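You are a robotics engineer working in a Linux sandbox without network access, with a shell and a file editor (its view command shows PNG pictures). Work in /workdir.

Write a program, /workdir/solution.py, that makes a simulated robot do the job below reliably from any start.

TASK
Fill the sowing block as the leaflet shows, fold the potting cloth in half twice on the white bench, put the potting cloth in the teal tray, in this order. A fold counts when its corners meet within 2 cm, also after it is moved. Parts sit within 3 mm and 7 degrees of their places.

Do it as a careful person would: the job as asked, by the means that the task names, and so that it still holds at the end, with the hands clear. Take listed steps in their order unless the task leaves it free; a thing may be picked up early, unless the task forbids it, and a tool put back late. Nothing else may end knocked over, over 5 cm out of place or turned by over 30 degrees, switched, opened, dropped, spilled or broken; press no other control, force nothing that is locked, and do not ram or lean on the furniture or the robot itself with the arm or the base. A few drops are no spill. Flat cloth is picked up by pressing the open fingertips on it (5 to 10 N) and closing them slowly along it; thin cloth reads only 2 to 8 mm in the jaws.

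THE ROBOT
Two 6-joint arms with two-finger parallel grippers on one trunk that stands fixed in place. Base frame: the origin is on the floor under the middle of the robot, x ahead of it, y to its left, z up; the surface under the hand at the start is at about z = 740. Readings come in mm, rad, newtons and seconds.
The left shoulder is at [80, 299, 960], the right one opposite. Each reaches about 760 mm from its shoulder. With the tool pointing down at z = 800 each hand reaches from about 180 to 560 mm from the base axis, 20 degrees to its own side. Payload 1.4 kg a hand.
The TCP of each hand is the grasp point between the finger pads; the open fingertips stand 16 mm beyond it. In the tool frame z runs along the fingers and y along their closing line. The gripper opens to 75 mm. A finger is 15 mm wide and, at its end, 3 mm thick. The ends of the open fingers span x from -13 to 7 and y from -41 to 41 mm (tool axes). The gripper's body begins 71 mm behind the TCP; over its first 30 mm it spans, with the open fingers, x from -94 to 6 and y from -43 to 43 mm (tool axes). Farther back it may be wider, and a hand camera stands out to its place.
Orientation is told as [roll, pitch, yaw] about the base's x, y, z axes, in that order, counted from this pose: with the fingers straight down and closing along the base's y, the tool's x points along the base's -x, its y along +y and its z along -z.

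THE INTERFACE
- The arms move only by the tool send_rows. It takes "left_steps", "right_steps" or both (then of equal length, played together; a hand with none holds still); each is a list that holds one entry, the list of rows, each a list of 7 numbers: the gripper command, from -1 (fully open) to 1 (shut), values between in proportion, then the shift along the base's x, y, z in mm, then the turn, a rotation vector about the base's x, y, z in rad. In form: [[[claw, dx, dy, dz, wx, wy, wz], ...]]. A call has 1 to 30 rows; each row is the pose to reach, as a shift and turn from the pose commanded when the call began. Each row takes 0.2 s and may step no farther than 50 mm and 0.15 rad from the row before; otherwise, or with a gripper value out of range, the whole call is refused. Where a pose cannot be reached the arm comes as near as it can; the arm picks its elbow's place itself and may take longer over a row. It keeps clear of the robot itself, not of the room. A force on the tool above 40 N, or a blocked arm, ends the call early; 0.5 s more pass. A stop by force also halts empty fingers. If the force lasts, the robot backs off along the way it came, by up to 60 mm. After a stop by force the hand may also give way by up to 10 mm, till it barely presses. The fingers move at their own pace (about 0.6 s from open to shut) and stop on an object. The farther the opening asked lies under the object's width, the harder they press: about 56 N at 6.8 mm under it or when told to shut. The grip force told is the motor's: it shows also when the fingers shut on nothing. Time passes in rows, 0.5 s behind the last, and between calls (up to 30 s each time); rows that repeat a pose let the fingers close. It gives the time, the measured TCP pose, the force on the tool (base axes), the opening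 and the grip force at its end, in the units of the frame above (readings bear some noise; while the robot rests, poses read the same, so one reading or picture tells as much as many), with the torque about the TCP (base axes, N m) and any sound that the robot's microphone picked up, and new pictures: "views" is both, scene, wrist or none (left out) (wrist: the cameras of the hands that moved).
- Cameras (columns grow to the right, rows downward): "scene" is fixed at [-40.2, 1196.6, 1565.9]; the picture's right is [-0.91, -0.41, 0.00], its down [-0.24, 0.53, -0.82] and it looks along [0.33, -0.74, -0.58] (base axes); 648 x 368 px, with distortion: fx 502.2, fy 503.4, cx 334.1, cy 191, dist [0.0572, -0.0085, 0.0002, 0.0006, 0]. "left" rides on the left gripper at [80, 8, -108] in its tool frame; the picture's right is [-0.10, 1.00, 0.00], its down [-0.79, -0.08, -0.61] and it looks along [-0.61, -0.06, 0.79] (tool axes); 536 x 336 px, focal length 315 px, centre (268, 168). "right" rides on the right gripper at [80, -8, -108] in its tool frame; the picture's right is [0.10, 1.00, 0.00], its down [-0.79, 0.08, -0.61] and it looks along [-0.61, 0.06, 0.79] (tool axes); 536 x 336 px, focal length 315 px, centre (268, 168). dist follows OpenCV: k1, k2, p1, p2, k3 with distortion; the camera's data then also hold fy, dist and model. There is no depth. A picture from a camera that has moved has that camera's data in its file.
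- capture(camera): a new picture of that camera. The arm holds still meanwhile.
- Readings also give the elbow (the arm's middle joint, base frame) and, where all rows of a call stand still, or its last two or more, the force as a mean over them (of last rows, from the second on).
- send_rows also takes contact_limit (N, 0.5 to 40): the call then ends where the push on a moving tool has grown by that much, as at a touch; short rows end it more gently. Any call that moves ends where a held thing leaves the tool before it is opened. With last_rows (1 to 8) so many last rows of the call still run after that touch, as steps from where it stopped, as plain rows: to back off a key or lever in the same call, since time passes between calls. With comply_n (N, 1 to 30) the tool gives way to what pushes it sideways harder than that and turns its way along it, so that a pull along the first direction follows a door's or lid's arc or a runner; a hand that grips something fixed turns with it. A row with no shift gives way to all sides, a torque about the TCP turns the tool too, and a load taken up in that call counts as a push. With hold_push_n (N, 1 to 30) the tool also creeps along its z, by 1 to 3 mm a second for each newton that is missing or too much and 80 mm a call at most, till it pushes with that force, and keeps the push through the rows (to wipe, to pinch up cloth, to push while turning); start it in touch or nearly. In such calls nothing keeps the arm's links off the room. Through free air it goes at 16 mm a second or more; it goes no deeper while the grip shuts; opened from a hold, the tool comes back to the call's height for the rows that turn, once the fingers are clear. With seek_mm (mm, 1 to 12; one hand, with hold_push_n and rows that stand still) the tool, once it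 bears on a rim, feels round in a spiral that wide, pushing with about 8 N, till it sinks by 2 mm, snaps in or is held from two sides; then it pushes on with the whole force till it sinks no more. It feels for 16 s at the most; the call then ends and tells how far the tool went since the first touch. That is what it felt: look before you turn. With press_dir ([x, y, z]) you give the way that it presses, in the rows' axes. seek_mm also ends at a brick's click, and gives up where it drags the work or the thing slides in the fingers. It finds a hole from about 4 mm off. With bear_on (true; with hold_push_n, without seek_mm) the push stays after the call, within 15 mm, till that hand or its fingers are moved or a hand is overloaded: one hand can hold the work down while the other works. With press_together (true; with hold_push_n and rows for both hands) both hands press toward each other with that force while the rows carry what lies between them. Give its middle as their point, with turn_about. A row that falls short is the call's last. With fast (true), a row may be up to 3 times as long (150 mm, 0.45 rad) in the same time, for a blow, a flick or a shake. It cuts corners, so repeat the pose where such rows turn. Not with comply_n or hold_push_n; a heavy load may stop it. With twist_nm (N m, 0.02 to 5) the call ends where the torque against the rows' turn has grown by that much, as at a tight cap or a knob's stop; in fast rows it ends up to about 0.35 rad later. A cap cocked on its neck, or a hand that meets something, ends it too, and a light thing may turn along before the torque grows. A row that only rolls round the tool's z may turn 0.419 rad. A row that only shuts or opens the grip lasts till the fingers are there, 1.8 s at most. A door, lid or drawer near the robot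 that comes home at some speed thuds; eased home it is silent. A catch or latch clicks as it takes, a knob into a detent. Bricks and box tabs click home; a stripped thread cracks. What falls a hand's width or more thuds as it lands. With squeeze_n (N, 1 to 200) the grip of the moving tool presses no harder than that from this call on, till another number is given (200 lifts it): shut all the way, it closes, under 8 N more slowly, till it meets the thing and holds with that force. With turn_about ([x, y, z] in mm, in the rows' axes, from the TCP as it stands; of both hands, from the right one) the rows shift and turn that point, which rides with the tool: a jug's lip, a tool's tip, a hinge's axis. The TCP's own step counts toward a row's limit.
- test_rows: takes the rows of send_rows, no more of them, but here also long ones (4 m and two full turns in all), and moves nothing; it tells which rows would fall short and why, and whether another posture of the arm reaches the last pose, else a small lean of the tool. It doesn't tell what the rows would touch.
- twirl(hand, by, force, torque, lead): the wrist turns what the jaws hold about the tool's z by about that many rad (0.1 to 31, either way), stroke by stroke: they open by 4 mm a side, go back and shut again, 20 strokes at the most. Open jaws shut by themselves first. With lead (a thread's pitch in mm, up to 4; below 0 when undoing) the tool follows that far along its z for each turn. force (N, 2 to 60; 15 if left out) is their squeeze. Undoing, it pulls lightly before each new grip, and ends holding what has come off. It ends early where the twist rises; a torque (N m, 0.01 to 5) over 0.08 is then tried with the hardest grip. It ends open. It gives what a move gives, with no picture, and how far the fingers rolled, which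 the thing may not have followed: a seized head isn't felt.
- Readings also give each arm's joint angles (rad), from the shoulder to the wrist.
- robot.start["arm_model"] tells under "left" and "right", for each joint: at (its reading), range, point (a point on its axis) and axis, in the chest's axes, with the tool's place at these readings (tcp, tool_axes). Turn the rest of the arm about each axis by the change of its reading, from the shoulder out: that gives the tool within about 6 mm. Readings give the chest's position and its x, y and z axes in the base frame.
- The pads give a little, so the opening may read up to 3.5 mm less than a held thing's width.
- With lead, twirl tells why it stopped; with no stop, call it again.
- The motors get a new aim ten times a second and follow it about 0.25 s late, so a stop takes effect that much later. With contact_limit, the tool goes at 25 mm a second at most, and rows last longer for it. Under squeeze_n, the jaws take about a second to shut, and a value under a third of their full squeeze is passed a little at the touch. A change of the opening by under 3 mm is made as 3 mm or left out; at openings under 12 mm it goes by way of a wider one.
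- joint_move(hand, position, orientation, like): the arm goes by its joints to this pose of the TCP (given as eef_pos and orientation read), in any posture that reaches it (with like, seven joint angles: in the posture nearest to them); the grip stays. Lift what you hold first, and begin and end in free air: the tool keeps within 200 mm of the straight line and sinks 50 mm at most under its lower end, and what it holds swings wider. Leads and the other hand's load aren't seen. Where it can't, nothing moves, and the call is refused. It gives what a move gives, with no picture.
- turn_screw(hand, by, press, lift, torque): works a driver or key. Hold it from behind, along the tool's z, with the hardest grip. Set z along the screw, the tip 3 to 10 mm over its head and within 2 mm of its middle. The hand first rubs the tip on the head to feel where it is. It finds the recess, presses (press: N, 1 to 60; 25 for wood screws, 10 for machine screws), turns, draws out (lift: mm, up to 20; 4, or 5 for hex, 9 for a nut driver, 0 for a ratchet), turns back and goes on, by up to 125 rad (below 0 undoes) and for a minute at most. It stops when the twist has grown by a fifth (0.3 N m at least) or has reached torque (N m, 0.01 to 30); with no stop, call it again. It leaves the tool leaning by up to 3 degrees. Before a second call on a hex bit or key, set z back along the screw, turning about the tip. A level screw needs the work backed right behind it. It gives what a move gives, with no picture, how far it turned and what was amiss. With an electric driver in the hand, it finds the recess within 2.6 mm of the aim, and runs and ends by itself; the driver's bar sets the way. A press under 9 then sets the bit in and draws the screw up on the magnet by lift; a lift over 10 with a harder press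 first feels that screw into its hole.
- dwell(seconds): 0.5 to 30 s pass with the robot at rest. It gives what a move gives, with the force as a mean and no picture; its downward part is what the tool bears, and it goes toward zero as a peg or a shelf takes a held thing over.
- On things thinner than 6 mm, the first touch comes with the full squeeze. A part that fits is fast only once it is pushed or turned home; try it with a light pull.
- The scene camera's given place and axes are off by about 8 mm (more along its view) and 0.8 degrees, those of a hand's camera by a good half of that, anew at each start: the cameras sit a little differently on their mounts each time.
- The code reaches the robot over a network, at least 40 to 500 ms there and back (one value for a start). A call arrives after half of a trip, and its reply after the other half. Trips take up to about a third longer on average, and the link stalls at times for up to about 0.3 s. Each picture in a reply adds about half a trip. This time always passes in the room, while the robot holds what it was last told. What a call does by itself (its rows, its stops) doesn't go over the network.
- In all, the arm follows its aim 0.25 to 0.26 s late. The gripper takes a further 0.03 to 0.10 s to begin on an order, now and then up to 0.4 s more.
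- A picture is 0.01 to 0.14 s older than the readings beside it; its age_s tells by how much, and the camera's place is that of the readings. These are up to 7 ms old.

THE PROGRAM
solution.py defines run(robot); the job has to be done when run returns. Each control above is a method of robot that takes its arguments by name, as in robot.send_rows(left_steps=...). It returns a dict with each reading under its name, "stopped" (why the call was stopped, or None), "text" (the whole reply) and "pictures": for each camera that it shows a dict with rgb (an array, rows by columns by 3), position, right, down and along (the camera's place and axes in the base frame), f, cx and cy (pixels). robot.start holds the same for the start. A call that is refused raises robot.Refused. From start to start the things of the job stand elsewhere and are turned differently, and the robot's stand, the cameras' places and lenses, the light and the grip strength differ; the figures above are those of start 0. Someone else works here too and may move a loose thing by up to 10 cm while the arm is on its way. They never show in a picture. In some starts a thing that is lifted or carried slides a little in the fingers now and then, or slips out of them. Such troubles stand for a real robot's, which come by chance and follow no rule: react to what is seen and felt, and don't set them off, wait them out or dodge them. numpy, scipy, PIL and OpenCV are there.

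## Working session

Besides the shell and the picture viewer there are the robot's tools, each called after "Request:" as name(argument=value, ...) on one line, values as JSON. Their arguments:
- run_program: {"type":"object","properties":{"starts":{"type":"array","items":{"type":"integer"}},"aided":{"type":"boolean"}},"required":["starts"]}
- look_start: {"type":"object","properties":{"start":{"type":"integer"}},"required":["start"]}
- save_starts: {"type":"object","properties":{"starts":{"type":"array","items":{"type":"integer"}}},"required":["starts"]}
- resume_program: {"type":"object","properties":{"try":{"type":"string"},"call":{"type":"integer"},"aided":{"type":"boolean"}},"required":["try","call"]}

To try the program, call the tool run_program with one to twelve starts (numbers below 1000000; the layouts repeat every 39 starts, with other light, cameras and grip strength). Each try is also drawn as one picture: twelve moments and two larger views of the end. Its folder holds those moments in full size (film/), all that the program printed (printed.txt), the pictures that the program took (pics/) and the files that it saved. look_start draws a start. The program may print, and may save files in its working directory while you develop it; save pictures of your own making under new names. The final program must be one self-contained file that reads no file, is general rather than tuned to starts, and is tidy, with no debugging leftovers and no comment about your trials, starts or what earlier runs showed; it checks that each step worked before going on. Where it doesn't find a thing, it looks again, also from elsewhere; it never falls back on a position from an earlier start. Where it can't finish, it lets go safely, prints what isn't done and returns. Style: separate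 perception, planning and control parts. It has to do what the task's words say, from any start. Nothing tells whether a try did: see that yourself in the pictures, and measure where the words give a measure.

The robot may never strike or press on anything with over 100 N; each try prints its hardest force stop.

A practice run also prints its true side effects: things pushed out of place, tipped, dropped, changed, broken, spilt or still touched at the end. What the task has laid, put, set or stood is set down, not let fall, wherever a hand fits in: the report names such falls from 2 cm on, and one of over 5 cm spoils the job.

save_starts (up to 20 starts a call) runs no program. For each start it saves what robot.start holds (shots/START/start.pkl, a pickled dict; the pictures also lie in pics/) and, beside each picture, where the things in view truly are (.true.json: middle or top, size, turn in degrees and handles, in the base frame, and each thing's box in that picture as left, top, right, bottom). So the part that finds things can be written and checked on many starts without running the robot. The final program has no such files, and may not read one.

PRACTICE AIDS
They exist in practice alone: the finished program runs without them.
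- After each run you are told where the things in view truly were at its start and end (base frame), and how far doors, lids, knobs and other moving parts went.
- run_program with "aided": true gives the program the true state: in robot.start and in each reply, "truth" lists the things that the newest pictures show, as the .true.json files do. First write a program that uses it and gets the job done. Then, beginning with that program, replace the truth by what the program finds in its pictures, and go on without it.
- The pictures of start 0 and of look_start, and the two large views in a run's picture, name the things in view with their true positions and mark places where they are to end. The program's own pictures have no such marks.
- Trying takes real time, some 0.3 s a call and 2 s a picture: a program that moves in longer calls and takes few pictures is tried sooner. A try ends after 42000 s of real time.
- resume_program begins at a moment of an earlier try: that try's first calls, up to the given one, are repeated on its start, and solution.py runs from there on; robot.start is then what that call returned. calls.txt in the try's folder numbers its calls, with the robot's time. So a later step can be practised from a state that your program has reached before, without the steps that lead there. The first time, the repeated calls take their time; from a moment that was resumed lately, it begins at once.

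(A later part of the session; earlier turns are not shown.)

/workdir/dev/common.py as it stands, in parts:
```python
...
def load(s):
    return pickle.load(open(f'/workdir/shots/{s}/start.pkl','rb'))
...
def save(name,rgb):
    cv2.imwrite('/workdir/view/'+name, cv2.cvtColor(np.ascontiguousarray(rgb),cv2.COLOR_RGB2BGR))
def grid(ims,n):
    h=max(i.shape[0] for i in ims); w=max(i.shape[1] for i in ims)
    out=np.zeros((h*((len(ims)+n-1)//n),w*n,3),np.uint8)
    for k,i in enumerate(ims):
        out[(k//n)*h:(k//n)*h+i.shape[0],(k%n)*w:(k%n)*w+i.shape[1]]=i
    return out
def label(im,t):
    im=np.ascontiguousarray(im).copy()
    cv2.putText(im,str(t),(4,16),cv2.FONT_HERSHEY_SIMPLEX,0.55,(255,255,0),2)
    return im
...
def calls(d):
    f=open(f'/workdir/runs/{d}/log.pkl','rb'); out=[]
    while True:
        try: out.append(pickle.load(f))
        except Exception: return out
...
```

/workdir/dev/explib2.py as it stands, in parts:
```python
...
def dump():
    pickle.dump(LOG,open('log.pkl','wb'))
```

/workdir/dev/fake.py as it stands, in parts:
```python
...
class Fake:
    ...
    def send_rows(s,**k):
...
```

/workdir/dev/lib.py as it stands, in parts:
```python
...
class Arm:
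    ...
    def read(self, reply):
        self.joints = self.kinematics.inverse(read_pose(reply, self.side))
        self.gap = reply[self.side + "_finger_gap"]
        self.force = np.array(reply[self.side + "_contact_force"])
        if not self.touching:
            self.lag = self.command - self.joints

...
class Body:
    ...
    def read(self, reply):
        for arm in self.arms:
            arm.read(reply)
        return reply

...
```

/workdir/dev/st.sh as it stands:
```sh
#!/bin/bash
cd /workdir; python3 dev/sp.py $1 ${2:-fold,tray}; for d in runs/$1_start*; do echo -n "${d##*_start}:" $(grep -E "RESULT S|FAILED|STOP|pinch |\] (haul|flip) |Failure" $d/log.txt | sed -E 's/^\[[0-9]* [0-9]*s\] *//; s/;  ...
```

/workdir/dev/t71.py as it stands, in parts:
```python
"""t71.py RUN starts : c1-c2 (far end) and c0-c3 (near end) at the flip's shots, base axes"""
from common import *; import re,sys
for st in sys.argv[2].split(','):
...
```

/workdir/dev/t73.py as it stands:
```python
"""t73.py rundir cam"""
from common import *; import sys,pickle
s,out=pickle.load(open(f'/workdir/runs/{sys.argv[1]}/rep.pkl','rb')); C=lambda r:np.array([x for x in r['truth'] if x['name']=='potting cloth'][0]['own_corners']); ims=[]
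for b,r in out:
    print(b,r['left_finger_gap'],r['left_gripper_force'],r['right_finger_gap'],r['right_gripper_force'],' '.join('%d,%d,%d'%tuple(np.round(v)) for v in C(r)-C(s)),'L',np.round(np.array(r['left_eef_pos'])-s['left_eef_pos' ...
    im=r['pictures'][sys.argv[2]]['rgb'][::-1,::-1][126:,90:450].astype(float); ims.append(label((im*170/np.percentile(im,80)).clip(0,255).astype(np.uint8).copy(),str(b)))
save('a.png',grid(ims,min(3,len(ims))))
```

Request:
run_program(starts=[2,11,12,13,16,23,55,94,133,172,211,250], aided=true)

```text
start 2: the program ran to its end; ended at 387 s after 251 calls; force stops 0; side effects: none; picture: runs/063_start2/film.png
truly, at the start (base frame, mm): sowing block middle [602.0, 335.0, 754.0], turned -88.0 degrees; red seed tube middle [461.0, 261.0, 769.0], turned 18.0 degrees; yellow seed tube middle [381.0, 247.0, 769.0], turned -112.0 degrees; blue seed tube middle [480.0, 395.0, 769.0], turned -179.0 degrees; green seed tube middle [518.0, 515.0, 769.0], turned -113.0 degrees; purple seed tube middle [424.0, 319.0, 769.0], turned -180.0 degrees; soil tamper middle [424.0, 428.0, 775.0], turned -5.0 degrees; dust blower middle [399.0, 518.0, 782.0], turned 89.0 degrees; leaf brush middle [368.0, 426.0, 781.0], turned -34.0 degrees; dropper bottle middle [464.0, 210.0, 780.0], turned 21.0 degrees; seedling dibber middle [325.0, 114.0, 784.0], turned -52.0 degrees; potting cloth middle [538.0, 19.0, 741.0], its own corners [[355.0, 180.0, 742.0], [369.0, -144.0, 741.0], [712.0, -135.0, 741.0], [698.0, 189.0, 741.0]], 100% lying open; white bench top [648.0, 50.0, 740.0], turned -90.0 degrees; teal tray top [562.0, -343.0, 744.0], turned -69.0 degrees
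truly, at the end (base frame, mm): sowing block middle [602.0, 335.0, 754.0], turned -88.0 degrees; red seed tube middle [461.0, 261.0, 769.0], turned 18.0 degrees; yellow seed tube middle [381.0, 247.0, 769.0], turned -112.0 degrees; blue seed tube middle [480.0, 395.0, 769.0], turned -179.0 degrees; green seed tube middle [518.0, 515.0, 769.0], turned -113.0 degrees; purple seed tube middle [424.0, 319.0, 769.0], turned -180.0 degrees; soil tamper middle [424.0, 428.0, 775.0], turned -5.0 degrees; dust blower middle [399.0, 518.0, 782.0], turned 89.0 degrees; leaf brush middle [368.0, 426.0, 781.0], turned -34.0 degrees; dropper bottle middle [464.0, 210.0, 780.0], turned 21.0 degrees; potting cloth middle [573.0, -338.0, 749.0], its own corners [[473.0, -305.0, 758.0], [474.0, -279.0, 745.0], [471.0, -278.0, 747.0], [480.0, -294.0, 758.0]], 28% lying open; white bench top [648.0, 50.0, 740.0], turned -90.0 degrees; teal tray top [563.0, -343.0, 744.0], turned -69.0 degrees; teal tray middle [563.0, -343.0, 752.0], turned -69.0 degrees; potted olive haworthia middle [913.0, -385.0, 787.0], turned -88.0 degrees; potted blunt-leaved haworthia middle [928.0, -290.0, 778.0], turned -95.0 degrees

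start 11: the program ran to its end; ended at 444 s after 242 calls; force stops 0; side effects: none; picture: runs/063_start11/film.png
truly, at the start (base frame, mm): sowing block middle [598.0, 337.0, 754.0], turned -72.0 degrees; red seed tube middle [437.0, 446.0, 769.0], turned 99.0 degrees; yellow seed tube middle [401.0, 359.0, 769.0], turned -3.0 degrees; blue seed tube middle [552.0, 142.0, 769.0], turned 13.0 degrees; green seed tube middle [464.0, 218.0, 769.0], turned -7.0 degrees; purple seed tube middle [344.0, 147.0, 769.0], turned 26.0 degrees; soil tamper middle [332.0, 318.0, 775.0], turned -93.0 degrees; dust blower middle [287.0, 375.0, 782.0], turned 103.0 degrees; leaf brush middle [390.0, 304.0, 781.0], turned -36.0 degrees; dropper bottle middle [473.0, 120.0, 780.0], turned 164.0 degrees; seedling dibber middle [300.0, 211.0, 784.0], turned 17.0 degrees; potting cloth middle [457.0, -96.0, 741.0], its own corners [[272.0, 62.0, 742.0], [291.0, -261.0, 741.0], [634.0, -247.0, 741.0], [614.0, 76.0, 741.0]], 100% lying open; white bench top [598.0, -50.0, 740.0], turned -90.0 degrees; teal tray top [582.0, -432.0, 744.0], turned -78.0 degrees
truly, at the end (base frame, mm): sowing block middle [598.0, 337.0, 754.0], turned -72.0 degrees; red seed tube middle [437.0, 446.0, 769.0], turned 99.0 degrees; yellow seed tube middle [401.0, 359.0, 769.0], turned -3.0 degrees; blue seed tube middle [552.0, 142.0, 769.0], turned 13.0 degrees; leaf brush middle [390.0, 304.0, 781.0], turned -36.0 degrees; dropper bottle middle [473.0, 119.0, 780.0], turned 164.0 degrees; seedling dibber middle [300.0, 211.0, 784.0], turned 17.0 degrees; potting cloth middle [581.0, -437.0, 749.0], its own corners [[480.0, -395.0, 759.0], [503.0, -367.0, 745.0], [489.0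, -370.0, 746.0], [489.0, -373.0, 757.0]], 28% lying open; white bench top [598.0, -50.0, 740.0], turned -90.0 degrees; teal tray top [582.0, -432.0, 744.0], turned -78.0 degrees; teal tray middle [582.0, -432.0, 752.0], turned -78.0 degrees; potted blunt-leaved haworthia middle [878.0, -390.0, 778.0], turned -95.0 degrees; potted olive haworthia middle [863.0, -485.0, 787.0], turned -88.0 degrees; black point tile middle [301.0, 856.0, 766.0], turned -90.0 degrees; potted sparse haworthia middle [878.0, -580.0, 782.0], turned -81.0 degrees

start 12: the program ran to its end; ended at 393 s after 253 calls; force stops 0; side effects: none; picture: runs/063_start12/film.png
truly, at the start (base frame, mm): sowing block middle [676.0, 299.0, 754.0], turned -73.0 degrees; red seed tube middle [481.0, 439.0, 769.0], turned 110.0 degrees; yellow seed tube middle [379.0, 232.0, 769.0], turned 161.0 degrees; blue seed tube middle [474.0, 162.0, 769.0], turned 109.0 degrees; green seed tube middle [332.0, 110.0, 769.0], turned 102.0 degrees; purple seed tube middle [336.0, 291.0, 769.0], turned 71.0 degrees; soil tamper middle [529.0, 166.0, 775.0], turned 84.0 degrees; dust blower middle [478.0, 251.0, 782.0], turned -126.0 degrees; leaf brush middle [537.0, 346.0, 781.0], turned -121.0 degrees; dropper bottle middle [431.0, 111.0, 780.0], turned -172.0 degrees; seedling dibber middle [367.0, 346.0, 784.0], turned 129.0 degrees; potting cloth middle [532.0, -103.0, 741.0], its own corners [[341.0, 47.0, 742.0], [373.0, -275.0, 741.0], [714.0, -247.0, 741.0], [682.0, 75.0, 741.0]], 100% lying open; white bench top [648.0, -50.0, 740.0], turned -90.0 degrees; teal tray top [624.0, -404.0, 744.0], turned -89.0 degrees
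truly, at the end (base frame, mm): sowing block middle [676.0, 299.0, 754.0], turned -73.0 degrees; red seed tube middle [481.0, 439.0, 769.0], turned 110.0 degrees; blue seed tube middle [474.0, 162.0, 769.0], turned 109.0 degrees; purple seed tube middle [336.0, 291.0, 769.0], turned 71.0 degrees; soil tamper middle [609.0, 163.0, 775.0], turned 84.0 degrees; dust blower middle [478.0, 251.0, 782.0], turned -126.0 degrees; leaf brush middle [537.0, 346.0, 781.0], turned -121.0 degrees; seedling dibber middle [367.0, 346.0, 784.0], turned 129.0 degrees; potting cloth middle [628.0, -406.0, 749.0], its own corners [[541.0, -346.0, 762.0], [574.0, -314.0, 746.0], [548.0, -324.0, 745.0], [555.0, -322.0, 759.0]], 28% lying open; white bench top [648.0, -50.0, 740.0], turned -90.0 degrees; teal tray top [624.0, -404.0, 744.0], turned -89.0 degrees; teal tray middle [624.0, -404.0, 752.0], turned -89.0 degrees; black point tile middle [351.0, 856.0, 766.0], turned -90.0 degrees

start 13: the program ran to its end; ended at 604 s after 304 calls; force stops 0; side effects: none; picture: runs/063_start13/film.png
truly, at the start (base frame, mm): sowing block middle [623.0, 280.0, 754.0], turned -88.0 degrees; red seed tube middle [672.0, 474.0, 769.0], turned 107.0 degrees; yellow seed tube middle [474.0, 239.0, 769.0], turned 177.0 degrees; blue seed tube middle [526.0, 207.0, 769.0], turned 41.0 degrees; green seed tube middle [496.0, 316.0, 769.0], turned -158.0 degrees; purple seed tube middle [453.0, 480.0, 769.0], turned 36.0 degrees; soil tamper middle [341.0, 192.0, 775.0], turned -159.0 degrees; dust blower middle [434.0, 379.0, 782.0], turned -24.0 degrees; leaf brush middle [400.0, 163.0, 781.0], turned -118.0 degrees; dropper bottle middle [465.0, 160.0,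 780.0], turned 138.0 degrees; seedling dibber middle [386.0, 468.0, 784.0], turned -163.0 degrees; potting cloth middle [562.0, -51.0, 741.0], its own corners [[371.0, 99.0, 742.0], [403.0, -223.0, 741.0], [744.0, -195.0, 741.0], [712.0, 127.0, 741.0]], 100% lying open; white bench top [648.0, 0.0, 740.0], turned -90.0 degrees; teal tray top [611.0, -352.0, 744.0], turned -95.0 degrees
truly, at the end (base frame, mm): sowing block middle [623.0, 280.0, 754.0], turned -88.0 degrees; red seed tube middle [672.0, 474.0, 769.0], turned 107.0 degrees; yellow seed tube middle [474.0, 239.0, 769.0], turned 177.0 degrees; blue seed tube middle [526.0, 207.0, 769.0], turned 41.0 degrees; green seed tube middle [496.0, 316.0, 769.0], turned -158.0 degrees; purple seed tube middle [453.0, 480.0, 769.0], turned 36.0 degrees; soil tamper middle [341.0, 192.0, 775.0], turned -159.0 degrees; dust blower middle [434.0, 379.0, 782.0], turned -24.0 degrees; leaf brush middle [400.0, 163.0, 781.0], turned -118.0 degrees; dropper bottle middle [465.0, 160.0, 780.0], turned 138.0 degrees; seedling dibber middle [386.0, 468.0, 784.0], turned -163.0 degrees; potting cloth middle [610.0, -356.0, 749.0], its own corners [[532.0, -279.0, 757.0], [540.0, -272.0, 745.0], [538.0, -267.0, 747.0], [540.0, -272.0, 754.0]], 27% lying open; white bench top [648.0, 0.0, 740.0], turned -90.0 degrees; teal tray top [611.0, -353.0, 744.0], turned -95.0 degrees; teal tray middle [611.0, -353.0, 752.0], turned -95.0 degrees

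start 16: the program ran to its end; ended at 390 s after 248 calls; force stops 0; side effects: none; picture: runs/063_start16/film.png
truly, at the start (base frame, mm): sowing block middle [499.0, 247.0, 754.0], turned -96.0 degrees; red seed tube middle [197.0, 170.0, 769.0], turned -68.0 degrees; yellow seed tube middle [308.0, 392.0, 769.0], turned 50.0 degrees; blue seed tube middle [356.0, 390.0, 769.0], turned -172.0 degrees; green seed tube middle [210.0, 452.0, 769.0], turned -107.0 degrees; purple seed tube middle [184.0, 294.0, 769.0], turned -54.0 degrees; soil tamper middle [307.0, 143.0, 775.0], turned 129.0 degrees; dust blower middle [359.0, 301.0, 782.0], turned -43.0 degrees; leaf brush middle [221.0, 356.0, 781.0], turned 102.0 degrees; dropper bottle middle [277.0, 293.0, 780.0], turned -9.0 degrees; seedling dibber middle [312.0, 219.0, 784.0], turned -116.0 degrees; potting cloth middle [379.0, -95.0, 741.0], its own corners [[187.0, 54.0, 742.0], [221.0, -268.0, 741.0], [562.0, -238.0, 741.0], [528.0, 84.0, 741.0]], 100% lying open; white bench top [498.0, -50.0, 740.0], turned -90.0 degrees; teal tray top [497.0, -458.0, 744.0], turned -101.0 degrees
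truly, at the end (base frame, mm): sowing block middle [499.0, 247.0, 754.0], turned -96.0 degrees; red seed tube middle [197.0, 170.0, 769.0], turned -68.0 degrees; yellow seed tube middle [308.0, 392.0, 769.0], turned 50.0 degrees; blue seed tube middle [356.0, 390.0, 769.0], turned -172.0 degrees; green seed tube middle [210.0, 452.0, 769.0], turned -107.0 degrees; purple seed tube middle [184.0, 294.0, 769.0], turned -54.0 degrees; soil tamper middle [307.0, 143.0, 775.0], turned 129.0 degrees; dust blower middle [359.0, 301.0, 782.0], turned -43.0 degrees; leaf brush middle [221.0, 356.0, 781.0], turned 102.0 degrees; dropper bottle middle [277.0, 293.0, 780.0], turned -9.0 degrees; seedling dibber middle [312.0, 219.0, 784.0], turned -116.0 degrees; potting cloth middle [492.0, -455.0, 749.0], its own corners [[410.0, -392.0, 761.0], [415.0, -379.0, 745.0], [413.0, -372.0, 747.0], [416.0, -370.0, 751.0]], 27% lying open; white bench top [498.0, -50.0, 740.0], turned -90.0 degrees; teal tray top [497.0, -458.0, 744.0], turned -101.0 degrees; teal tray middle [497.0, -458.0, 752.0], turned -101.0 degrees; potted olive haworthia middle [763.0, -485.0, 787.0], turned -88.0 degrees

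start 23: the program ran to its end; ended at 490 s after 300 calls; force stops 0; side effects: none; picture: runs/063_start23/film.png
truly, at the start (base frame, mm): sowing block middle [634.0, 317.0, 754.0], turned -136.0 degrees; red seed tube middle [496.0, 102.0, 769.0], turned 103.0 degrees; yellow seed tube middle [463.0, 477.0, 769.0], turned 175.0 degrees; blue seed tube middle [445.0, 114.0, 769.0], turned -31.0 degrees; green seed tube middle [361.0, 245.0, 769.0], turned -168.0 degrees; purple seed tube middle [336.0, 317.0, 769.0], turned -143.0 degrees; soil tamper middle [465.0, 384.0, 775.0], turned 179.0 degrees; dust blower middle [400.0, 183.0, 782.0], turned -84.0 degrees; leaf brush middle [358.0, 111.0, 781.0], turned 102.0 degrees; dropper bottle middle [421.0, 236.0, 780.0], turned -96.0 degrees; seedling dibber middle [405.0, 337.0, 784.0], turned 12.0 degrees; potting cloth middle [574.0, -100.0, 741.0], its own corners [[385.0, 53.0, 742.0], [412.0, -269.0, 741.0], [754.0, -246.0, 741.0], [727.0, 76.0, 741.0]], 100% lying open; white bench top [648.0, -50.0, 740.0], turned -90.0 degrees; teal tray top [640.0, -447.0, 744.0], turned -96.0 degrees
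truly, at the end (base frame, mm): sowing block middle [634.0, 317.0, 754.0], turned -136.0 degrees; red seed tube middle [496.0, 102.0, 769.0], turned 103.0 degrees; yellow seed tube middle [463.0, 477.0, 769.0], turned 175.0 degrees; soil tamper middle [465.0, 384.0, 775.0], turned 179.0 degrees; dropper bottle middle [421.0, 236.0, 780.0], turned -96.0 degrees; seedling dibber middle [405.0, 337.0, 784.0], turned 12.0 degrees; potting cloth middle [653.0, -258.0, 745.0], its own corners [[572.0, -184.0, 756.0], [581.0, -180.0, 741.0], [580.0, -174.0, 743.0], [580.0, -182.0, 756.0]], 26% lying open; white bench top [648.0, -50.0, 740.0], turned -90.0 degrees; teal tray top [640.0, -447.0, 744.0], turned -96.0 degrees; teal tray middle [640.0, -447.0, 752.0], turned -96.0 degrees; black point tile middle [351.0, 856.0, 766.0], turned -90.0 degrees

start 55: the program ran to its end; ended at 394 s after 242 calls; force stops 0; side effects: none; picture: runs/063_start55/film.png
truly, at the start (base frame, mm): sowing block middle [499.0, 247.0, 754.0], turned -96.0 degrees; red seed tube middle [197.0, 170.0, 769.0], turned -68.0 degrees; yellow seed tube middle [308.0, 392.0, 769.0], turned 50.0 degrees; blue seed tube middle [356.0, 390.0, 769.0], turned -172.0 degrees; green seed tube middle [210.0, 452.0, 769.0], turned -107.0 degrees; purple seed tube middle [184.0, 294.0, 769.0], turned -54.0 degrees; soil tamper middle [307.0, 143.0, 775.0], turned 129.0 degrees; dust blower middle [359.0, 301.0, 782.0], turned -43.0 degrees; leaf brush middle [221.0, 356.0, 781.0], turned 102.0 degrees; dropper bottle middle [277.0, 293.0, 780.0], turned -9.0 degrees; seedling dibber middle [312.0, 219.0, 784.0], turned -116.0 degrees; potting cloth middle [379.0,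 -95.0, 741.0], its own corners [[187.0, 54.0, 742.0], [221.0, -268.0, 741.0], [562.0, -238.0, 741.0], [528.0, 84.0, 741.0]], 100% lying open; white bench top [498.0, -50.0, 740.0], turned -90.0 degrees; sowing leaflet middle [720.0, 210.0, 873.0], turned -87.0 degrees
truly, at the end (base frame, mm): sowing block middle [499.0, 247.0, 754.0], turned -96.0 degrees; yellow seed tube middle [308.0, 392.0, 769.0], turned 50.0 degrees; blue seed tube middle [356.0, 390.0, 769.0], turned -172.0 degrees; green seed tube middle [210.0, 452.0, 769.0], turned -107.0 degrees; purple seed tube middle [184.0, 294.0, 769.0], turned -54.0 degrees; soil tamper middle [307.0, 143.0, 775.0], turned 129.0 degrees; dust blower middle [359.0, 301.0, 782.0], turned -43.0 degrees; leaf brush middle [221.0, 356.0, 781.0], turned 102.0 degrees; dropper bottle middle [277.0, 293.0, 780.0], turned -9.0 degrees; seedling dibber middle [312.0, 219.0, 784.0], turned -116.0 degrees; potting cloth middle [495.0, -463.0, 749.0], its own corners [[414.0, -389.0, 755.0], [423.0, -382.0, 745.0], [423.0, -378.0, 747.0], [420.0, -381.0, 752.0]], 27% lying open; white bench top [498.0, -50.0, 740.0], turned -90.0 degrees; teal tray top [497.0, -458.0, 744.0], turned -101.0 degrees; teal tray middle [497.0, -458.0, 752.0], turned -101.0 degrees; potted olive haworthia middle [763.0, -485.0, 787.0], turned -88.0 degrees; potted blunt-leaved haworthia middle [778.0, -390.0, 778.0], turned -95.0 degrees

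start 94: the program ran to its end; ended at 385 s after 248 calls; force stops 0; side effects: none; picture: runs/063_start94/film.png
truly, at the start (base frame, mm): sowing block middle [499.0, 247.0, 754.0], turned -96.0 degrees; red seed tube middle [197.0, 170.0, 769.0], turned -68.0 degrees; yellow seed tube middle [308.0, 392.0, 769.0], turned 50.0 degrees; blue seed tube middle [356.0, 390.0, 769.0], turned -172.0 degrees; green seed tube middle [210.0, 452.0, 769.0], turned -107.0 degrees; purple seed tube middle [184.0, 294.0, 769.0], turned -54.0 degrees; soil tamper middle [307.0, 143.0, 775.0], turned 129.0 degrees; dust blower middle [359.0, 301.0, 782.0], turned -43.0 degrees; leaf brush middle [221.0, 356.0, 781.0], turned 102.0 degrees; dropper bottle middle [277.0, 293.0, 780.0], turned -9.0 degrees; seedling dibber middle [312.0, 219.0, 784.0], turned -116.0 degrees; potting cloth middle [379.0, -95.0, 741.0], its own corners [[187.0, 54.0, 742.0], [221.0, -268.0, 741.0], [562.0, -238.0, 741.0], [528.0, 84.0, 741.0]], 100% lying open; white bench top [498.0, -50.0, 740.0], turned -90.0 degrees
truly, at the end (base frame, mm): sowing block middle [499.0, 247.0, 754.0], turned -96.0 degrees; red seed tube middle [197.0, 170.0, 769.0], turned -68.0 degrees; yellow seed tube middle [308.0, 392.0, 769.0], turned 50.0 degrees; blue seed tube middle [356.0, 390.0, 769.0], turned -172.0 degrees; green seed tube middle [210.0, 452.0, 769.0], turned -107.0 degrees; purple seed tube middle [184.0, 294.0, 769.0], turned -54.0 degrees; soil tamper middle [307.0, 143.0, 775.0], turned 129.0 degrees; dust blower middle [359.0, 301.0, 782.0], turned -43.0 degrees; leaf brush middle [221.0, 356.0, 781.0], turned 102.0 degrees; dropper bottle middle [277.0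, 293.0, 780.0], turned -9.0 degrees; seedling dibber middle [312.0, 219.0, 784.0], turned -116.0 degrees; potting cloth middle [490.0, -465.0, 749.0], its own corners [[403.0, -416.0, 764.0], [424.0, -382.0, 745.0], [400.0, -398.0, 745.0], [409.0, -389.0, 762.0]], 27% lying open; white bench top [498.0, -50.0, 740.0], turned -90.0 degrees; teal tray top [497.0, -458.0, 744.0], turned -101.0 degrees; teal tray middle [497.0, -458.0, 752.0], turned -101.0 degrees; potted olive haworthia middle [763.0, -485.0, 787.0], turned -88.0 degrees

start 133: the program ran to its end; ended at 527 s after 275 calls; force stops 0; side effects: none; picture: runs/063_start133/film.png
truly, at the start (base frame, mm): sowing block middle [499.0, 247.0, 754.0], turned -96.0 degrees; red seed tube middle [197.0, 170.0, 769.0], turned -68.0 degrees; yellow seed tube middle [308.0, 392.0, 769.0], turned 50.0 degrees; blue seed tube middle [356.0, 390.0, 769.0], turned -172.0 degrees; green seed tube middle [210.0, 452.0, 769.0], turned -107.0 degrees; purple seed tube middle [184.0, 294.0, 769.0], turned -54.0 degrees; soil tamper middle [307.0, 143.0, 775.0], turned 129.0 degrees; dust blower middle [359.0, 301.0, 782.0], turned -43.0 degrees; leaf brush middle [221.0, 356.0, 781.0], turned 102.0 degrees; dropper bottle middle [277.0, 293.0, 780.0], turned -9.0 degrees; seedling dibber middle [312.0, 219.0, 784.0], turned -116.0 degrees; potting cloth middle [379.0, -95.0, 741.0], its own corners [[187.0, 54.0, 742.0], [221.0, -268.0, 741.0], [562.0, -238.0, 741.0], [528.0, 84.0, 741.0]], 100% lying open; white bench top [498.0, -50.0, 740.0], turned -90.0 degrees; teal tray top [497.0, -458.0, 744.0], turned -101.0 degrees
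truly, at the end (base frame, mm): sowing block middle [499.0, 247.0, 754.0], turned -96.0 degrees; yellow seed tube middle [308.0, 392.0, 769.0], turned 50.0 degrees; blue seed tube middle [356.0, 390.0, 769.0], turned -172.0 degrees; green seed tube middle [210.0, 452.0, 769.0], turned -107.0 degrees; purple seed tube middle [184.0, 294.0, 769.0], turned -54.0 degrees; soil tamper middle [307.0, 143.0, 775.0], turned 129.0 degrees; dust blower middle [359.0, 301.0, 782.0], turned -43.0 degrees; leaf brush middle [221.0, 356.0, 781.0], turned 102.0 degrees; dropper bottle middle [277.0, 293.0, 780.0], turned -9.0 degrees; seedling dibber middle [312.0, 219.0, 784.0], turned -116.0 degrees; potting cloth middle [490.0, -462.0, 749.0], its own corners [[401.0, -403.0, 756.0], [428.0, -367.0, 745.0], [420.0, -367.0, 746.0], [412.0, -391.0, 756.0]], 29% lying open; teal tray top [497.0, -458.0, 744.0], turned -101.0 degrees; teal tray middle [497.0, -458.0, 752.0], turned -101.0 degrees; potted olive haworthia middle [763.0, -485.0, 787.0], turned -88.0 degrees; potted sparse haworthia middle [778.0, -580.0, 782.0], turned -81.0 degrees; potted blunt-leaved haworthia middle [778.0, -390.0, 778.0], turned -95.0 degrees

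start 172: the program ran to its end; ended at 510 s after 281 calls; force stops 0; side effects: none; picture: runs/063_start172/film.png
truly, at the start (base frame, mm): sowing block middle [499.0, 247.0, 754.0], turned -96.0 degrees; red seed tube middle [197.0, 170.0, 769.0], turned -68.0 degrees; yellow seed tube middle [308.0, 392.0, 769.0], turned 50.0 degrees; blue seed tube middle [356.0, 390.0, 769.0], turned -172.0 degrees; green seed tube middle [210.0, 452.0, 769.0], turned -107.0 degrees; purple seed tube middle [184.0, 294.0, 769.0], turned -54.0 degrees; soil tamper middle [307.0, 143.0, 775.0], turned 129.0 degrees; dust blower middle [359.0, 301.0, 782.0], turned -43.0 degrees; leaf brush middle [221.0, 356.0, 781.0], turned 102.0 degrees; dropper bottle middle [277.0, 293.0, 780.0], turned -9.0 degrees; seedling dibber middle [312.0, 219.0, 784.0], turned -116.0 degrees; potting cloth middle [379.0, -95.0, 741.0], its own corners [[187.0, 54.0, 742.0], [221.0, -268.0, 741.0], [562.0, -238.0, 741.0], [528.0, 84.0, 741.0]], 100% lying open; white bench top [498.0, -50.0, 740.0], turned -90.0 degrees; sowing leaflet middle [720.0, 210.0, 873.0], turned -87.0 degrees
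truly, at the end (base frame, mm): sowing block middle [499.0, 247.0, 754.0], turned -96.0 degrees; red seed tube middle [197.0, 170.0, 769.0], turned -68.0 degrees; yellow seed tube middle [308.0, 392.0, 769.0], turned 50.0 degrees; blue seed tube middle [356.0, 390.0, 769.0], turned -172.0 degrees; green seed tube middle [210.0, 452.0, 769.0], turned -107.0 degrees; purple seed tube middle [184.0, 294.0, 769.0], turned -54.0 degrees; soil tamper middle [383.0, 132.0, 775.0], turned 126.0 degrees; dust blower middle [359.0, 301.0, 782.0], turned -43.0 degrees; leaf brush middle [221.0, 356.0, 781.0], turned 102.0 degrees; dropper bottle middle [277.0, 293.0, 780.0], turned -9.0 degrees; seedling dibber middle [312.0, 219.0, 784.0], turned -116.0 degrees; potting cloth middle [498.0, -460.0, 749.0], its own corners [[428.0, -373.0, 759.0], [439.0, -370.0, 745.0], [439.0, -365.0, 747.0], [435.0, -369.0, 752.0]], 28% lying open; white bench top [498.0, -50.0, 740.0], turned -90.0 degrees; teal tray top [497.0, -458.0, 744.0], turned -101.0 degrees; teal tray middle [497.0, -458.0, 752.0], turned -101.0 degrees; potted olive haworthia middle [763.0, -485.0, 787.0], turned -88.0 degrees

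start 211: the program ran to its end; ended at 423 s after 276 calls; force stops 0; side effects: none; picture: runs/063_start211/film.png
truly, at the start (base frame, mm): sowing block middle [499.0, 247.0, 754.0], turned -96.0 degrees; red seed tube middle [197.0, 170.0, 769.0], turned -68.0 degrees; yellow seed tube middle [308.0, 392.0, 769.0], turned 50.0 degrees; blue seed tube middle [356.0, 390.0, 769.0], turned -172.0 degrees; green seed tube middle [210.0, 452.0, 769.0], turned -107.0 degrees; purple seed tube middle [184.0, 294.0, 769.0], turned -54.0 degrees; soil tamper middle [307.0, 143.0, 775.0], turned 129.0 degrees; dust blower middle [359.0, 301.0, 782.0], turned -43.0 degrees; leaf brush middle [221.0, 356.0, 781.0], turned 102.0 degrees; dropper bottle middle [277.0, 293.0, 780.0], turned -9.0 degrees; seedling dibber middle [312.0, 219.0, 784.0], turned -116.0 degrees; potting cloth middle [379.0, -95.0, 741.0], its own corners [[187.0, 54.0, 742.0], [221.0, -268.0, 741.0], [562.0, -238.0, 741.0], [528.0, 84.0, 741.0]], 100% lying open; white bench top [498.0, -50.0, 740.0], turned -90.0 degrees
truly, at the end (base frame, mm): sowing block middle [499.0, 247.0, 754.0], turned -96.0 degrees; yellow seed tube middle [308.0, 392.0, 769.0], turned 50.0 degrees; blue seed tube middle [356.0, 390.0, 769.0], turned -172.0 degrees; green seed tube middle [210.0, 452.0, 769.0], turned -107.0 degrees; purple seed tube middle [184.0, 294.0, 769.0], turned -54.0 degrees; dust blower middle [359.0, 301.0, 782.0], turned -43.0 degrees; leaf brush middle [221.0, 356.0, 781.0], turned 102.0 degrees; dropper bottle middle [277.0, 293.0, 780.0], turned -9.0 degrees; seedling dibber middle [312.0, 219.0, 784.0], turned -116.0 degrees; potting cloth middle [493.0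, -459.0, 748.0], its own corners [[414.0, -378.0, 757.0], [421.0, -379.0, 745.0], [421.0, -374.0, 747.0], [421.0, -371.0, 751.0]], 27% lying open; white bench top [498.0, -50.0, 740.0], turned -90.0 degrees; teal tray top [497.0, -458.0, 744.0], turned -101.0 degrees; teal tray middle [497.0, -458.0, 752.0], turned -101.0 degrees; potted olive haworthia middle [763.0, -485.0, 787.0], turned -88.0 degrees; potted blunt-leaved haworthia middle [778.0, -390.0, 778.0], turned -95.0 degrees; potted sparse haworthia middle [778.0, -580.0, 782.0], turned -81.0 degrees

start 250: the program ran to its end; ended at 392 s after 251 calls; force stops 0; side effects: none; picture: runs/063_start250/film.png
truly, at the start (base frame, mm): sowing block middle [499.0, 247.0, 754.0], turned -96.0 degrees; red seed tube middle [197.0, 170.0, 769.0], turned -68.0 degrees; yellow seed tube middle [308.0, 392.0, 769.0], turned 50.0 degrees; blue seed tube middle [356.0, 390.0, 769.0], turned -172.0 degrees; green seed tube middle [210.0, 452.0, 769.0], turned -107.0 degrees; purple seed tube middle [184.0, 294.0, 769.0], turned -54.0 degrees; soil tamper middle [307.0, 143.0, 775.0], turned 129.0 degrees; dust blower middle [359.0, 301.0, 782.0], turned -43.0 degrees; leaf brush middle [221.0, 356.0, 781.0], turned 102.0 degrees; dropper bottle middle [277.0, 293.0, 780.0], turned -9.0 degrees; seedling dibber middle [312.0, 219.0, 784.0], turned -116.0 degrees; potting cloth middle [379.0, -95.0, 741.0], its own corners [[187.0, 54.0, 742.0], [221.0, -268.0, 741.0], [562.0, -238.0, 741.0], [528.0, 84.0, 741.0]], 100% lying open; white bench top [498.0, -50.0, 740.0], turned -90.0 degrees; sowing leaflet middle [720.0, 210.0, 873.0], turned -87.0 degrees
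truly, at the end (base frame, mm): sowing block middle [499.0, 247.0, 754.0], turned -96.0 degrees; red seed tube middle [197.0, 170.0, 769.0], turned -68.0 degrees; yellow seed tube middle [308.0, 392.0, 769.0], turned 50.0 degrees; blue seed tube middle [356.0, 390.0, 769.0], turned -172.0 degrees; green seed tube middle [210.0, 452.0, 769.0], turned -107.0 degrees; purple seed tube middle [184.0, 294.0, 769.0], turned -54.0 degrees; soil tamper middle [307.0, 143.0, 775.0], turned 129.0 degrees; dust blower middle [359.0, 301.0, 782.0], turned -43.0 degrees; leaf brush middle [221.0, 356.0, 781.0], turned 102.0 degrees; dropper bottle middle [277.0, 293.0, 780.0], turned -9.0 degrees; seedling dibber middle [312.0, 219.0, 784.0], turned -116.0 degrees; potting cloth middle [495.0, -448.0, 749.0], its own corners [[412.0, -375.0, 758.0], [418.0, -372.0, 745.0], [417.0, -367.0, 747.0], [416.0, -368.0, 752.0]], 27% lying open; teal tray top [497.0, -458.0, 744.0], turned -101.0 degrees; teal tray middle [497.0, -458.0, 752.0], turned -101.0 degrees; potted olive haworthia middle [763.0, -485.0, 787.0], turned -88.0 degrees; potted blunt-leaved haworthia middle [778.0, -390.0, 778.0], turned -95.0 degrees
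```

```bash
cd /workdir; python3 dev/sp.py 063 fold,gripped,tray; dev/st.sh 063 | tail -1 | fold -w 4000; cd dev; cat > t72.py <<'E'
"""t72.py RUN starts : corner moves per call between the press and pinched shots (all tries)"""
from common import *; import re,sys
for st in sys.argv[2].split(','):
    run=f'{sys.argv[1]}_start{st}'; log=open(f'/workdir/runs/{run}/log.txt').read(); L=calls(run)
    C=lambda i:np.array([x for x in L[i][2]['truth'] if x['name']=='potting cloth'][0]['own_corners'])
    for a,b in zip(re.findall(r'SHOT press (\d+)',log)[:int(os.environ.get('N',1))],re.findall(r'SHOT pinched (\d+)',log)):
        a,b=int(a),int(b); r0=L[a-1][2]; print(st)
        for i in range(a+3,b-1):
            r=L[i][2]
            if L[i][0]=='send_rows': print('  ',len(L[i][1].get('left_steps',L[i][1].get('right_steps'))[0]),r['left_finger_gap'],r['right_finger_gap'],' '.join('%d,%d,%d'%tuple(np.round(v)) for v in C(i)-C(a)),'L %d,%d,%d'%tuple(np.round(np.array(r['left_eef_pos'])-r0['left_eef_pos'])),'R %d,%d,%d'%tuple(np.round(np.array(r['right_eef_pos'])-r0['right_eef_pos'])),(r['stopped'] or '')[:30])
E
sed -i 's/import re,sys/import re,sys,os/' t72.py; python3 t72.py 063 11,12,94,133,13,55,250
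```

```text
2    g5.5/9.6 | fold 14/6 -5,-1,9 0,-5,11 -4,-2,-2 | G3.6 | gripped 17/13 -13,2,10 -5,-6,12 -3,-2,-2 | tray 29/27 -27,6,11 -18,-4,11 -2,-3,-2
11   g6.2/4.7 | fold 27/23 -9,4,14 2,-1,11 5,-14,-1 | G14.3 | gripped 28/24 -9,7,13 1,-1,11 0,-15,-1 | tray 39/36 -24,12,13 -3,0,11 1,-14,-1
12   g5.9/3.0 | fold 38/34 -13,1,17 5,-8,15 11,-24,0 | G3.9 | gripped 43/39 -20,-3,17 7,-7,15 15,-22,0 | tray 49/46 -23,4,17 3,-7,14 13,-25,1
13   g11.7/4.0 | fold 14/11 -10,3,9 -1,-3,7 -5,-3,-2 | G14.4 | gripped 16/12 -12,1,11 -2,-3,7 -6,-4,-2 | tray 17/13 -13,5,10 -5,-3,7 -5,-3,-2
16   g12.4/6.2 | fold 17/13 -10,-6,13 3,-4,3 -6,-2,-2 | G13.5 | gripped 17/12 -11,-2,13 1,-3,4 -6,0,-2 | tray 25/23 -20,2,14 2,-3,4 -7,-2,-2
23   g11.9/11.2 | fold 20/6 -4,3,17 -6,0,10 -6,-2,-2 | G14.4 | gripped 18/6 -5,3,15 -6,-1,11 -5,-2,-2 | tray 18/13 -11,7,13 -8,-1,13 -6,-2,-2
55   g13.5/4.0 | fold 12/9 -7,6,7 -1,3,6 -6,0,-2 | G14.5 | gripped 12/9 -6,7,8 -1,2,6 -5,1,-2 | tray 16/14 -12,8,8 -3,3,5 -4,0,-2
94   g5.1/5.4 | fold 32/27 -7,-11,19 14,-11,16 15,-23,0 | G4.2 | gripped 37/32 -14,-4,19 11,-14,16 9,-26,0 | tray 44/40 -18,-3,19 9,-9,17 16,-24,0
133  g12.0/3.0 | fold 36/33 -26,10,15 -13,2,12 1,-9,0 | G5.5 | gripped 40/37 -29,15,14 -18,5,12 0,-9,0 | tray 46/45 -38,15,10 -25,5,10 1,-8,-1
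172  g13.7/14.1 | fold 16/12 -8,9,11 -1,4,6 -6,-1,-2 | G14.1 | gripped 17/12 -8,8,12 -2,4,5 -6,0,-2 | tray 18/14 -10,9,12 -5,3,5 -5,-1,-2
211  g3.4/13.4 | fold 13/9 -3,3,11 2,-2,4 -6,0,-2 | G6.0 | gripped 14/10 -6,4,11 2,-2,4 -6,0,-2 | tray 14/10 -5,6,10 3,0,4 -5,-1,-2
250  g3.7/3.0 | fold 14/9 -1,1,11 3,0,5 -6,-1,-2 | G14.0 | gripped 13/9 -2,1,10 3,-1,5 -6,0,-2 | tray 15/9 -8,5,11 -1,1,5 -5,-1,-2
11: p[2.6 2.6] S6 S7 flip0.7 p[6.5 4.7] haul0.1 ; 12: p[2.3 2.3] S6 S6 flip0.3 p[5.9 3.0] haul0.2 ; 13: p[2.5 2.5] S8 S8 flip0.3 p[11.7 4.0] haul1.2 haul0.1 ; 133: p[2.2 2.5] S8 S7 flip0.3 p[12.0 3.0] haul1.1 haul1.2 ; 16: p[2.7 2.4] S8 S7 flip0.3 p[12.4 6.2] haul0.3 ; 172: p[2.7 2.3] S8 S8 flip0.3 p[13.7 14.1] haul1.1 haul0.3 ; 2: p[2.6 2.6] S7 S7 flip0.4 p[5.7 9.9] haul0.3 ; 211: p[2.5 2.2] S9 S10 flip0.3 p[11.8 13.6] haul1.3 haul1.0 ; 23: p[2.5 2.5] S8 S7 flip1.4 S7 flip0.3 p[12.2 11.2] haul0.1 lostr ; 250: p[2.5 2.5] S7 S9 flip0.3 p[3.7 3.0] haul0.6 ; 55: p[2.5 2.5] S7 S7 flip0.3 p[13.5 4.0] haul0.2 ; 94: p[2.6 2.6] S7 S7 flip0.3 p[5.1 5.8] haul0.1 ; 
11
   9 16.1 16.9 26,-7,0 -4,0,0 -4,0,0 21,-6,2 L 14,-1,0 R 11,-3,-1 
   5 16.1 16.9 29,-8,1 -5,-1,0 -5,-1,0 23,-7,4 L 17,-5,5 R 12,-1,5 
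   4 6.5 4.7 31,-11,2 -8,-3,0 -14,10,-2 26,-9,6 L 16,-6,6 R 15,0,6 
   3 6.2 4.7 35,-10,14 -8,-3,0 -14,10,-2 30,-9,17 L 21,-5,17 R 22,4,19 
12
   9 16.4 16.6 27,-3,1 -3,2,0 -4,3,0 22,-3,-1 L 14,0,0 R 13,0,0 
   5 16.5 16.8 28,-4,1 -3,2,0 -4,3,0 23,-4,-1 L 15,-4,4 R 14,0,2 
   4 5.9 3.0 34,-7,4 -6,3,0 -20,24,-2 29,-7,5 L 16,-6,6 R 16,2,3 
   2 5.9 3.0 37,-7,16 -6,3,0 -20,24,-2 32,-7,18 L 21,-4,18 R 17,4,17 
94
   9 16.3 17.0 25,-9,0 -5,1,0 -4,1,0 18,-6,7 L 13,-2,0 R 11,-2,-1 
   5 16.3 16.6 26,-10,0 -5,1,0 -4,1,0 18,-7,8 L 14,-5,4 R 13,-1,4 
   4 5.1 5.8 31,-14,6 -8,2,0 -26,23,-2 24,-10,8 L 14,-8,7 R 13,0,4 
   3 5.1 5.4 35,-13,18 -8,2,0 -26,23,-2 28,-9,21 L 19,-7,20 R 23,3,19 
133
   9 16.5 17.8 25,-6,0 -7,-4,0 -9,-5,0 15,-7,15 L 12,-2,0 R 9,-3,-1 
   5 16.5 17.2 25,-6,0 -7,-4,0 -9,-5,0 15,-7,15 L 12,-6,4 R 12,-2,4 
   4 12.0 3.0 27,-6,0 -6,-4,0 -8,-5,0 18,-8,16 L 13,-5,4 R 13,-2,6 
   3 12.0 3.0 34,-8,13 -6,-4,0 -8,-5,0 24,-10,29 L 20,-6,17 R 23,4,18 
13
   9 15.8 18.3 29,-4,0 -2,0,0 -1,0,0 21,-4,15 L 15,-1,1 R 12,-1,0 
   5 18.8 18.4 28,-4,0 -2,0,0 -1,0,0 19,-4,16 L 17,-3,6 R 14,1,4 
   4 11.7 4.0 31,-5,0 -3,0,0 -2,0,0 22,-5,16 L 17,-3,6 R 16,2,5 
   2 11.7 4.0 38,-5,13 -3,0,0 -2,0,0 27,-7,32 L 24,-4,22 R 22,8,20 
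55
   9 16.5 17.5 25,-9,0 -3,3,0 -3,2,0 17,-8,18 L 14,-2,0 R 11,-4,0 
   5 16.8 17.5 26,-9,0 -3,3,0 -3,2,0 17,-9,18 L 14,-6,4 R 14,-3,4 
   4 13.5 4.0 28,-9,0 -6,0,0 -6,-1,0 19,-8,19 L 14,-5,4 R 15,-1,4 
   2 13.5 4.0 34,-11,13 -6,0,0 -6,-1,0 23,-11,32 L 20,-6,18 R 23,2,18 
250
   9 16.3 16.8 28,-7,0 -4,-1,0 -5,-1,0 18,-8,23 L 14,-3,0 R 12,-4,-1 
   5 16.3 16.8 28,-6,1 -4,-1,0 -5,-1,0 18,-7,24 L 13,-6,5 R 15,-4,3 
   4 3.7 3.0 33,-8,2 -4,-1,0 -5,0,0 22,-5,30 L 14,-5,5 R 17,-4,4 
   2 3.7 3.0 37,-7,15 -4,-1,0 -5,-1,0 26,-5,42 L 18,-4,18 R 21,2,18 
```

```bash
cd /workdir/dev; grep -E "SHOT gathered|pinch " ../runs/063_start12/log.txt | cut -c1-100; cat > mkgaps.py <<'E'
"""mkgaps.py hands gaps squeeze : solution.py that shuts in steps, standing still"""
import sys
open('/workdir/solution.py','w').write(f'''
import pickle
def run(robot):
    out=[(g,robot.send_rows(views='wrist',squeeze_n={sys.argv[3]},**{{h+'_steps':[[[1-g/37.5,0,0,0,0,0,0]]*2] for h in {sys.argv[1].split(',')!r}}})) for g in [{sys.argv[2]}]]
    pickle.dump((robot.start,out),open('rep.pkl','wb'))
''')
E
python3 mkgaps.py left 16.5,13.3,10.1,6.9,3.7,0 200
```

```text
[61 102s] SHOT gathered 59 356,49,2 388,-273,1 698,-249,1 666,73,1 top 17 g 18.6 19.0
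[62 105s]   pinch [2.3, 2.3]
[126 220s] SHOT gathered 124 377,-22,2 667,-43,1 671,-39,3 377,-26,6 top 32 g 16.5 16.6
[127 222s]   pinch [5.9, 3.0]
```

Request:
resume_program(try="063_start12", call=126, aided=true)

```text
start 12: the program ran to its end; ended at 229 s after 6 calls; force stops 0; side effects: potting cloth is still touched; picture: runs/064_start12/film.png
truly, at the start (base frame, mm): sowing block middle [676.0, 299.0, 754.0], turned -73.0 degrees; red seed tube middle [481.0, 439.0, 769.0], turned 110.0 degrees; yellow seed tube middle [379.0, 232.0, 769.0], turned 161.0 degrees; blue seed tube middle [474.0, 162.0, 769.0], turned 109.0 degrees; green seed tube middle [332.0, 110.0, 769.0], turned 102.0 degrees; purple seed tube middle [336.0, 291.0, 769.0], turned 71.0 degrees; soil tamper middle [529.0, 166.0, 775.0], turned 84.0 degrees; dust blower middle [478.0, 251.0, 782.0], turned -126.0 degrees; leaf brush middle [537.0, 346.0, 781.0], turned -121.0 degrees; dropper bottle middle [431.0, 111.0, 780.0], turned -172.0 degrees; seedling dibber middle [367.0, 346.0, 784.0], turned 129.0 degrees; potting cloth middle [532.0, -103.0, 741.0], its own corners [[341.0, 47.0, 742.0], [373.0, -275.0, 741.0], [714.0, -247.0, 741.0], [682.0, 75.0, 741.0]], 100% lying open; white bench top [648.0, -50.0, 740.0], turned -90.0 degrees; teal tray top [624.0, -404.0, 744.0], turned -89.0 degrees
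truly, at the end (base frame, mm): sowing block middle [676.0, 299.0, 754.0], turned -73.0 degrees; red seed tube middle [481.0, 439.0, 769.0], turned 110.0 degrees; yellow seed tube middle [379.0, 232.0, 769.0], turned 161.0 degrees; blue seed tube middle [474.0, 162.0, 769.0], turned 109.0 degrees; green seed tube middle [332.0, 110.0, 769.0], turned 102.0 degrees; purple seed tube middle [336.0, 291.0, 769.0], turned 71.0 degrees; soil tamper middle [609.0, 163.0, 775.0], turned 84.0 degrees; dust blower middle [478.0, 251.0, 782.0], turned -126.0 degrees; leaf brush middle [537.0, 346.0, 781.0], turned -121.0 degrees; dropper bottle middle [431.0, 111.0, 780.0], turned -172.0 degrees; seedling dibber middle [367.0, 346.0, 784.0], turned 129.0 degrees; potting cloth middle [506.0, -107.0, 743.0], its own corners [[384.0, -28.0, 745.0], [666.0, -42.0, 741.0], [663.0, -26.0, 741.0], [384.0, -32.0, 753.0]], 51% lying open; white bench top [648.0, -50.0, 740.0], turned -90.0 degrees; teal tray top [624.0, -404.0, 744.0], turned -89.0 degrees; teal tray middle [624.0, -404.0, 752.0], turned -89.0 degrees
```

```bash
cd /workdir/dev; python3 t73.py 064_start12 left; python3 - <<'E'
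from common import *; import pickle
s,out=pickle.load(open('/workdir/runs/064_start12/rep.pkl','rb')); ims=[]
for b,r in out:
    im=r['pictures']['left']['rgb'][::-1,::-1][160:290,150:330].astype(float); ims.append(label(cv2.resize((im*170/np.percentile(im,80)).clip(0,255).astype(np.uint8),None,fx=2,fy=2,interpolation=cv2.INTER_CUBIC),str(b)))
save('a.png',grid(ims,3))
E
```

```text
16.5 16.5 0.0 16.6 0.4 0,0,0 0,0,0 0,0,0 0,0,0 L [0. 0. 0.] R [0. 0. 0.] 
13.3 13.8 0.1 16.6 0.4 3,-1,0 0,1,0 0,0,0 3,0,2 L [ 1. -0.  0.] R [0. 0. 0.] 
10.1 8.5 4.5 16.6 0.9 4,-2,3 -1,1,0 -2,2,-1 4,-1,5 L [ 2. -1.  2.] R [0. 0. 0.] 
6.9 7.0 2.0 16.6 0.7 6,-5,3 -1,1,0 -8,13,-2 6,-5,6 L [ 3. -3.  4.] R [0. 0. 0.] 
3.7 5.1 12.9 16.6 0.2 7,-6,3 -1,1,0 -8,13,-2 7,-5,7 L [ 3. -4.  4.] R [0. 0. 0.] 
0 4.2 50.9 16.6 0.3 7,-6,3 -1,1,0 -8,13,-2 7,-6,7 L [ 4. -3.  4.] R [0. 0. 0.] 
```

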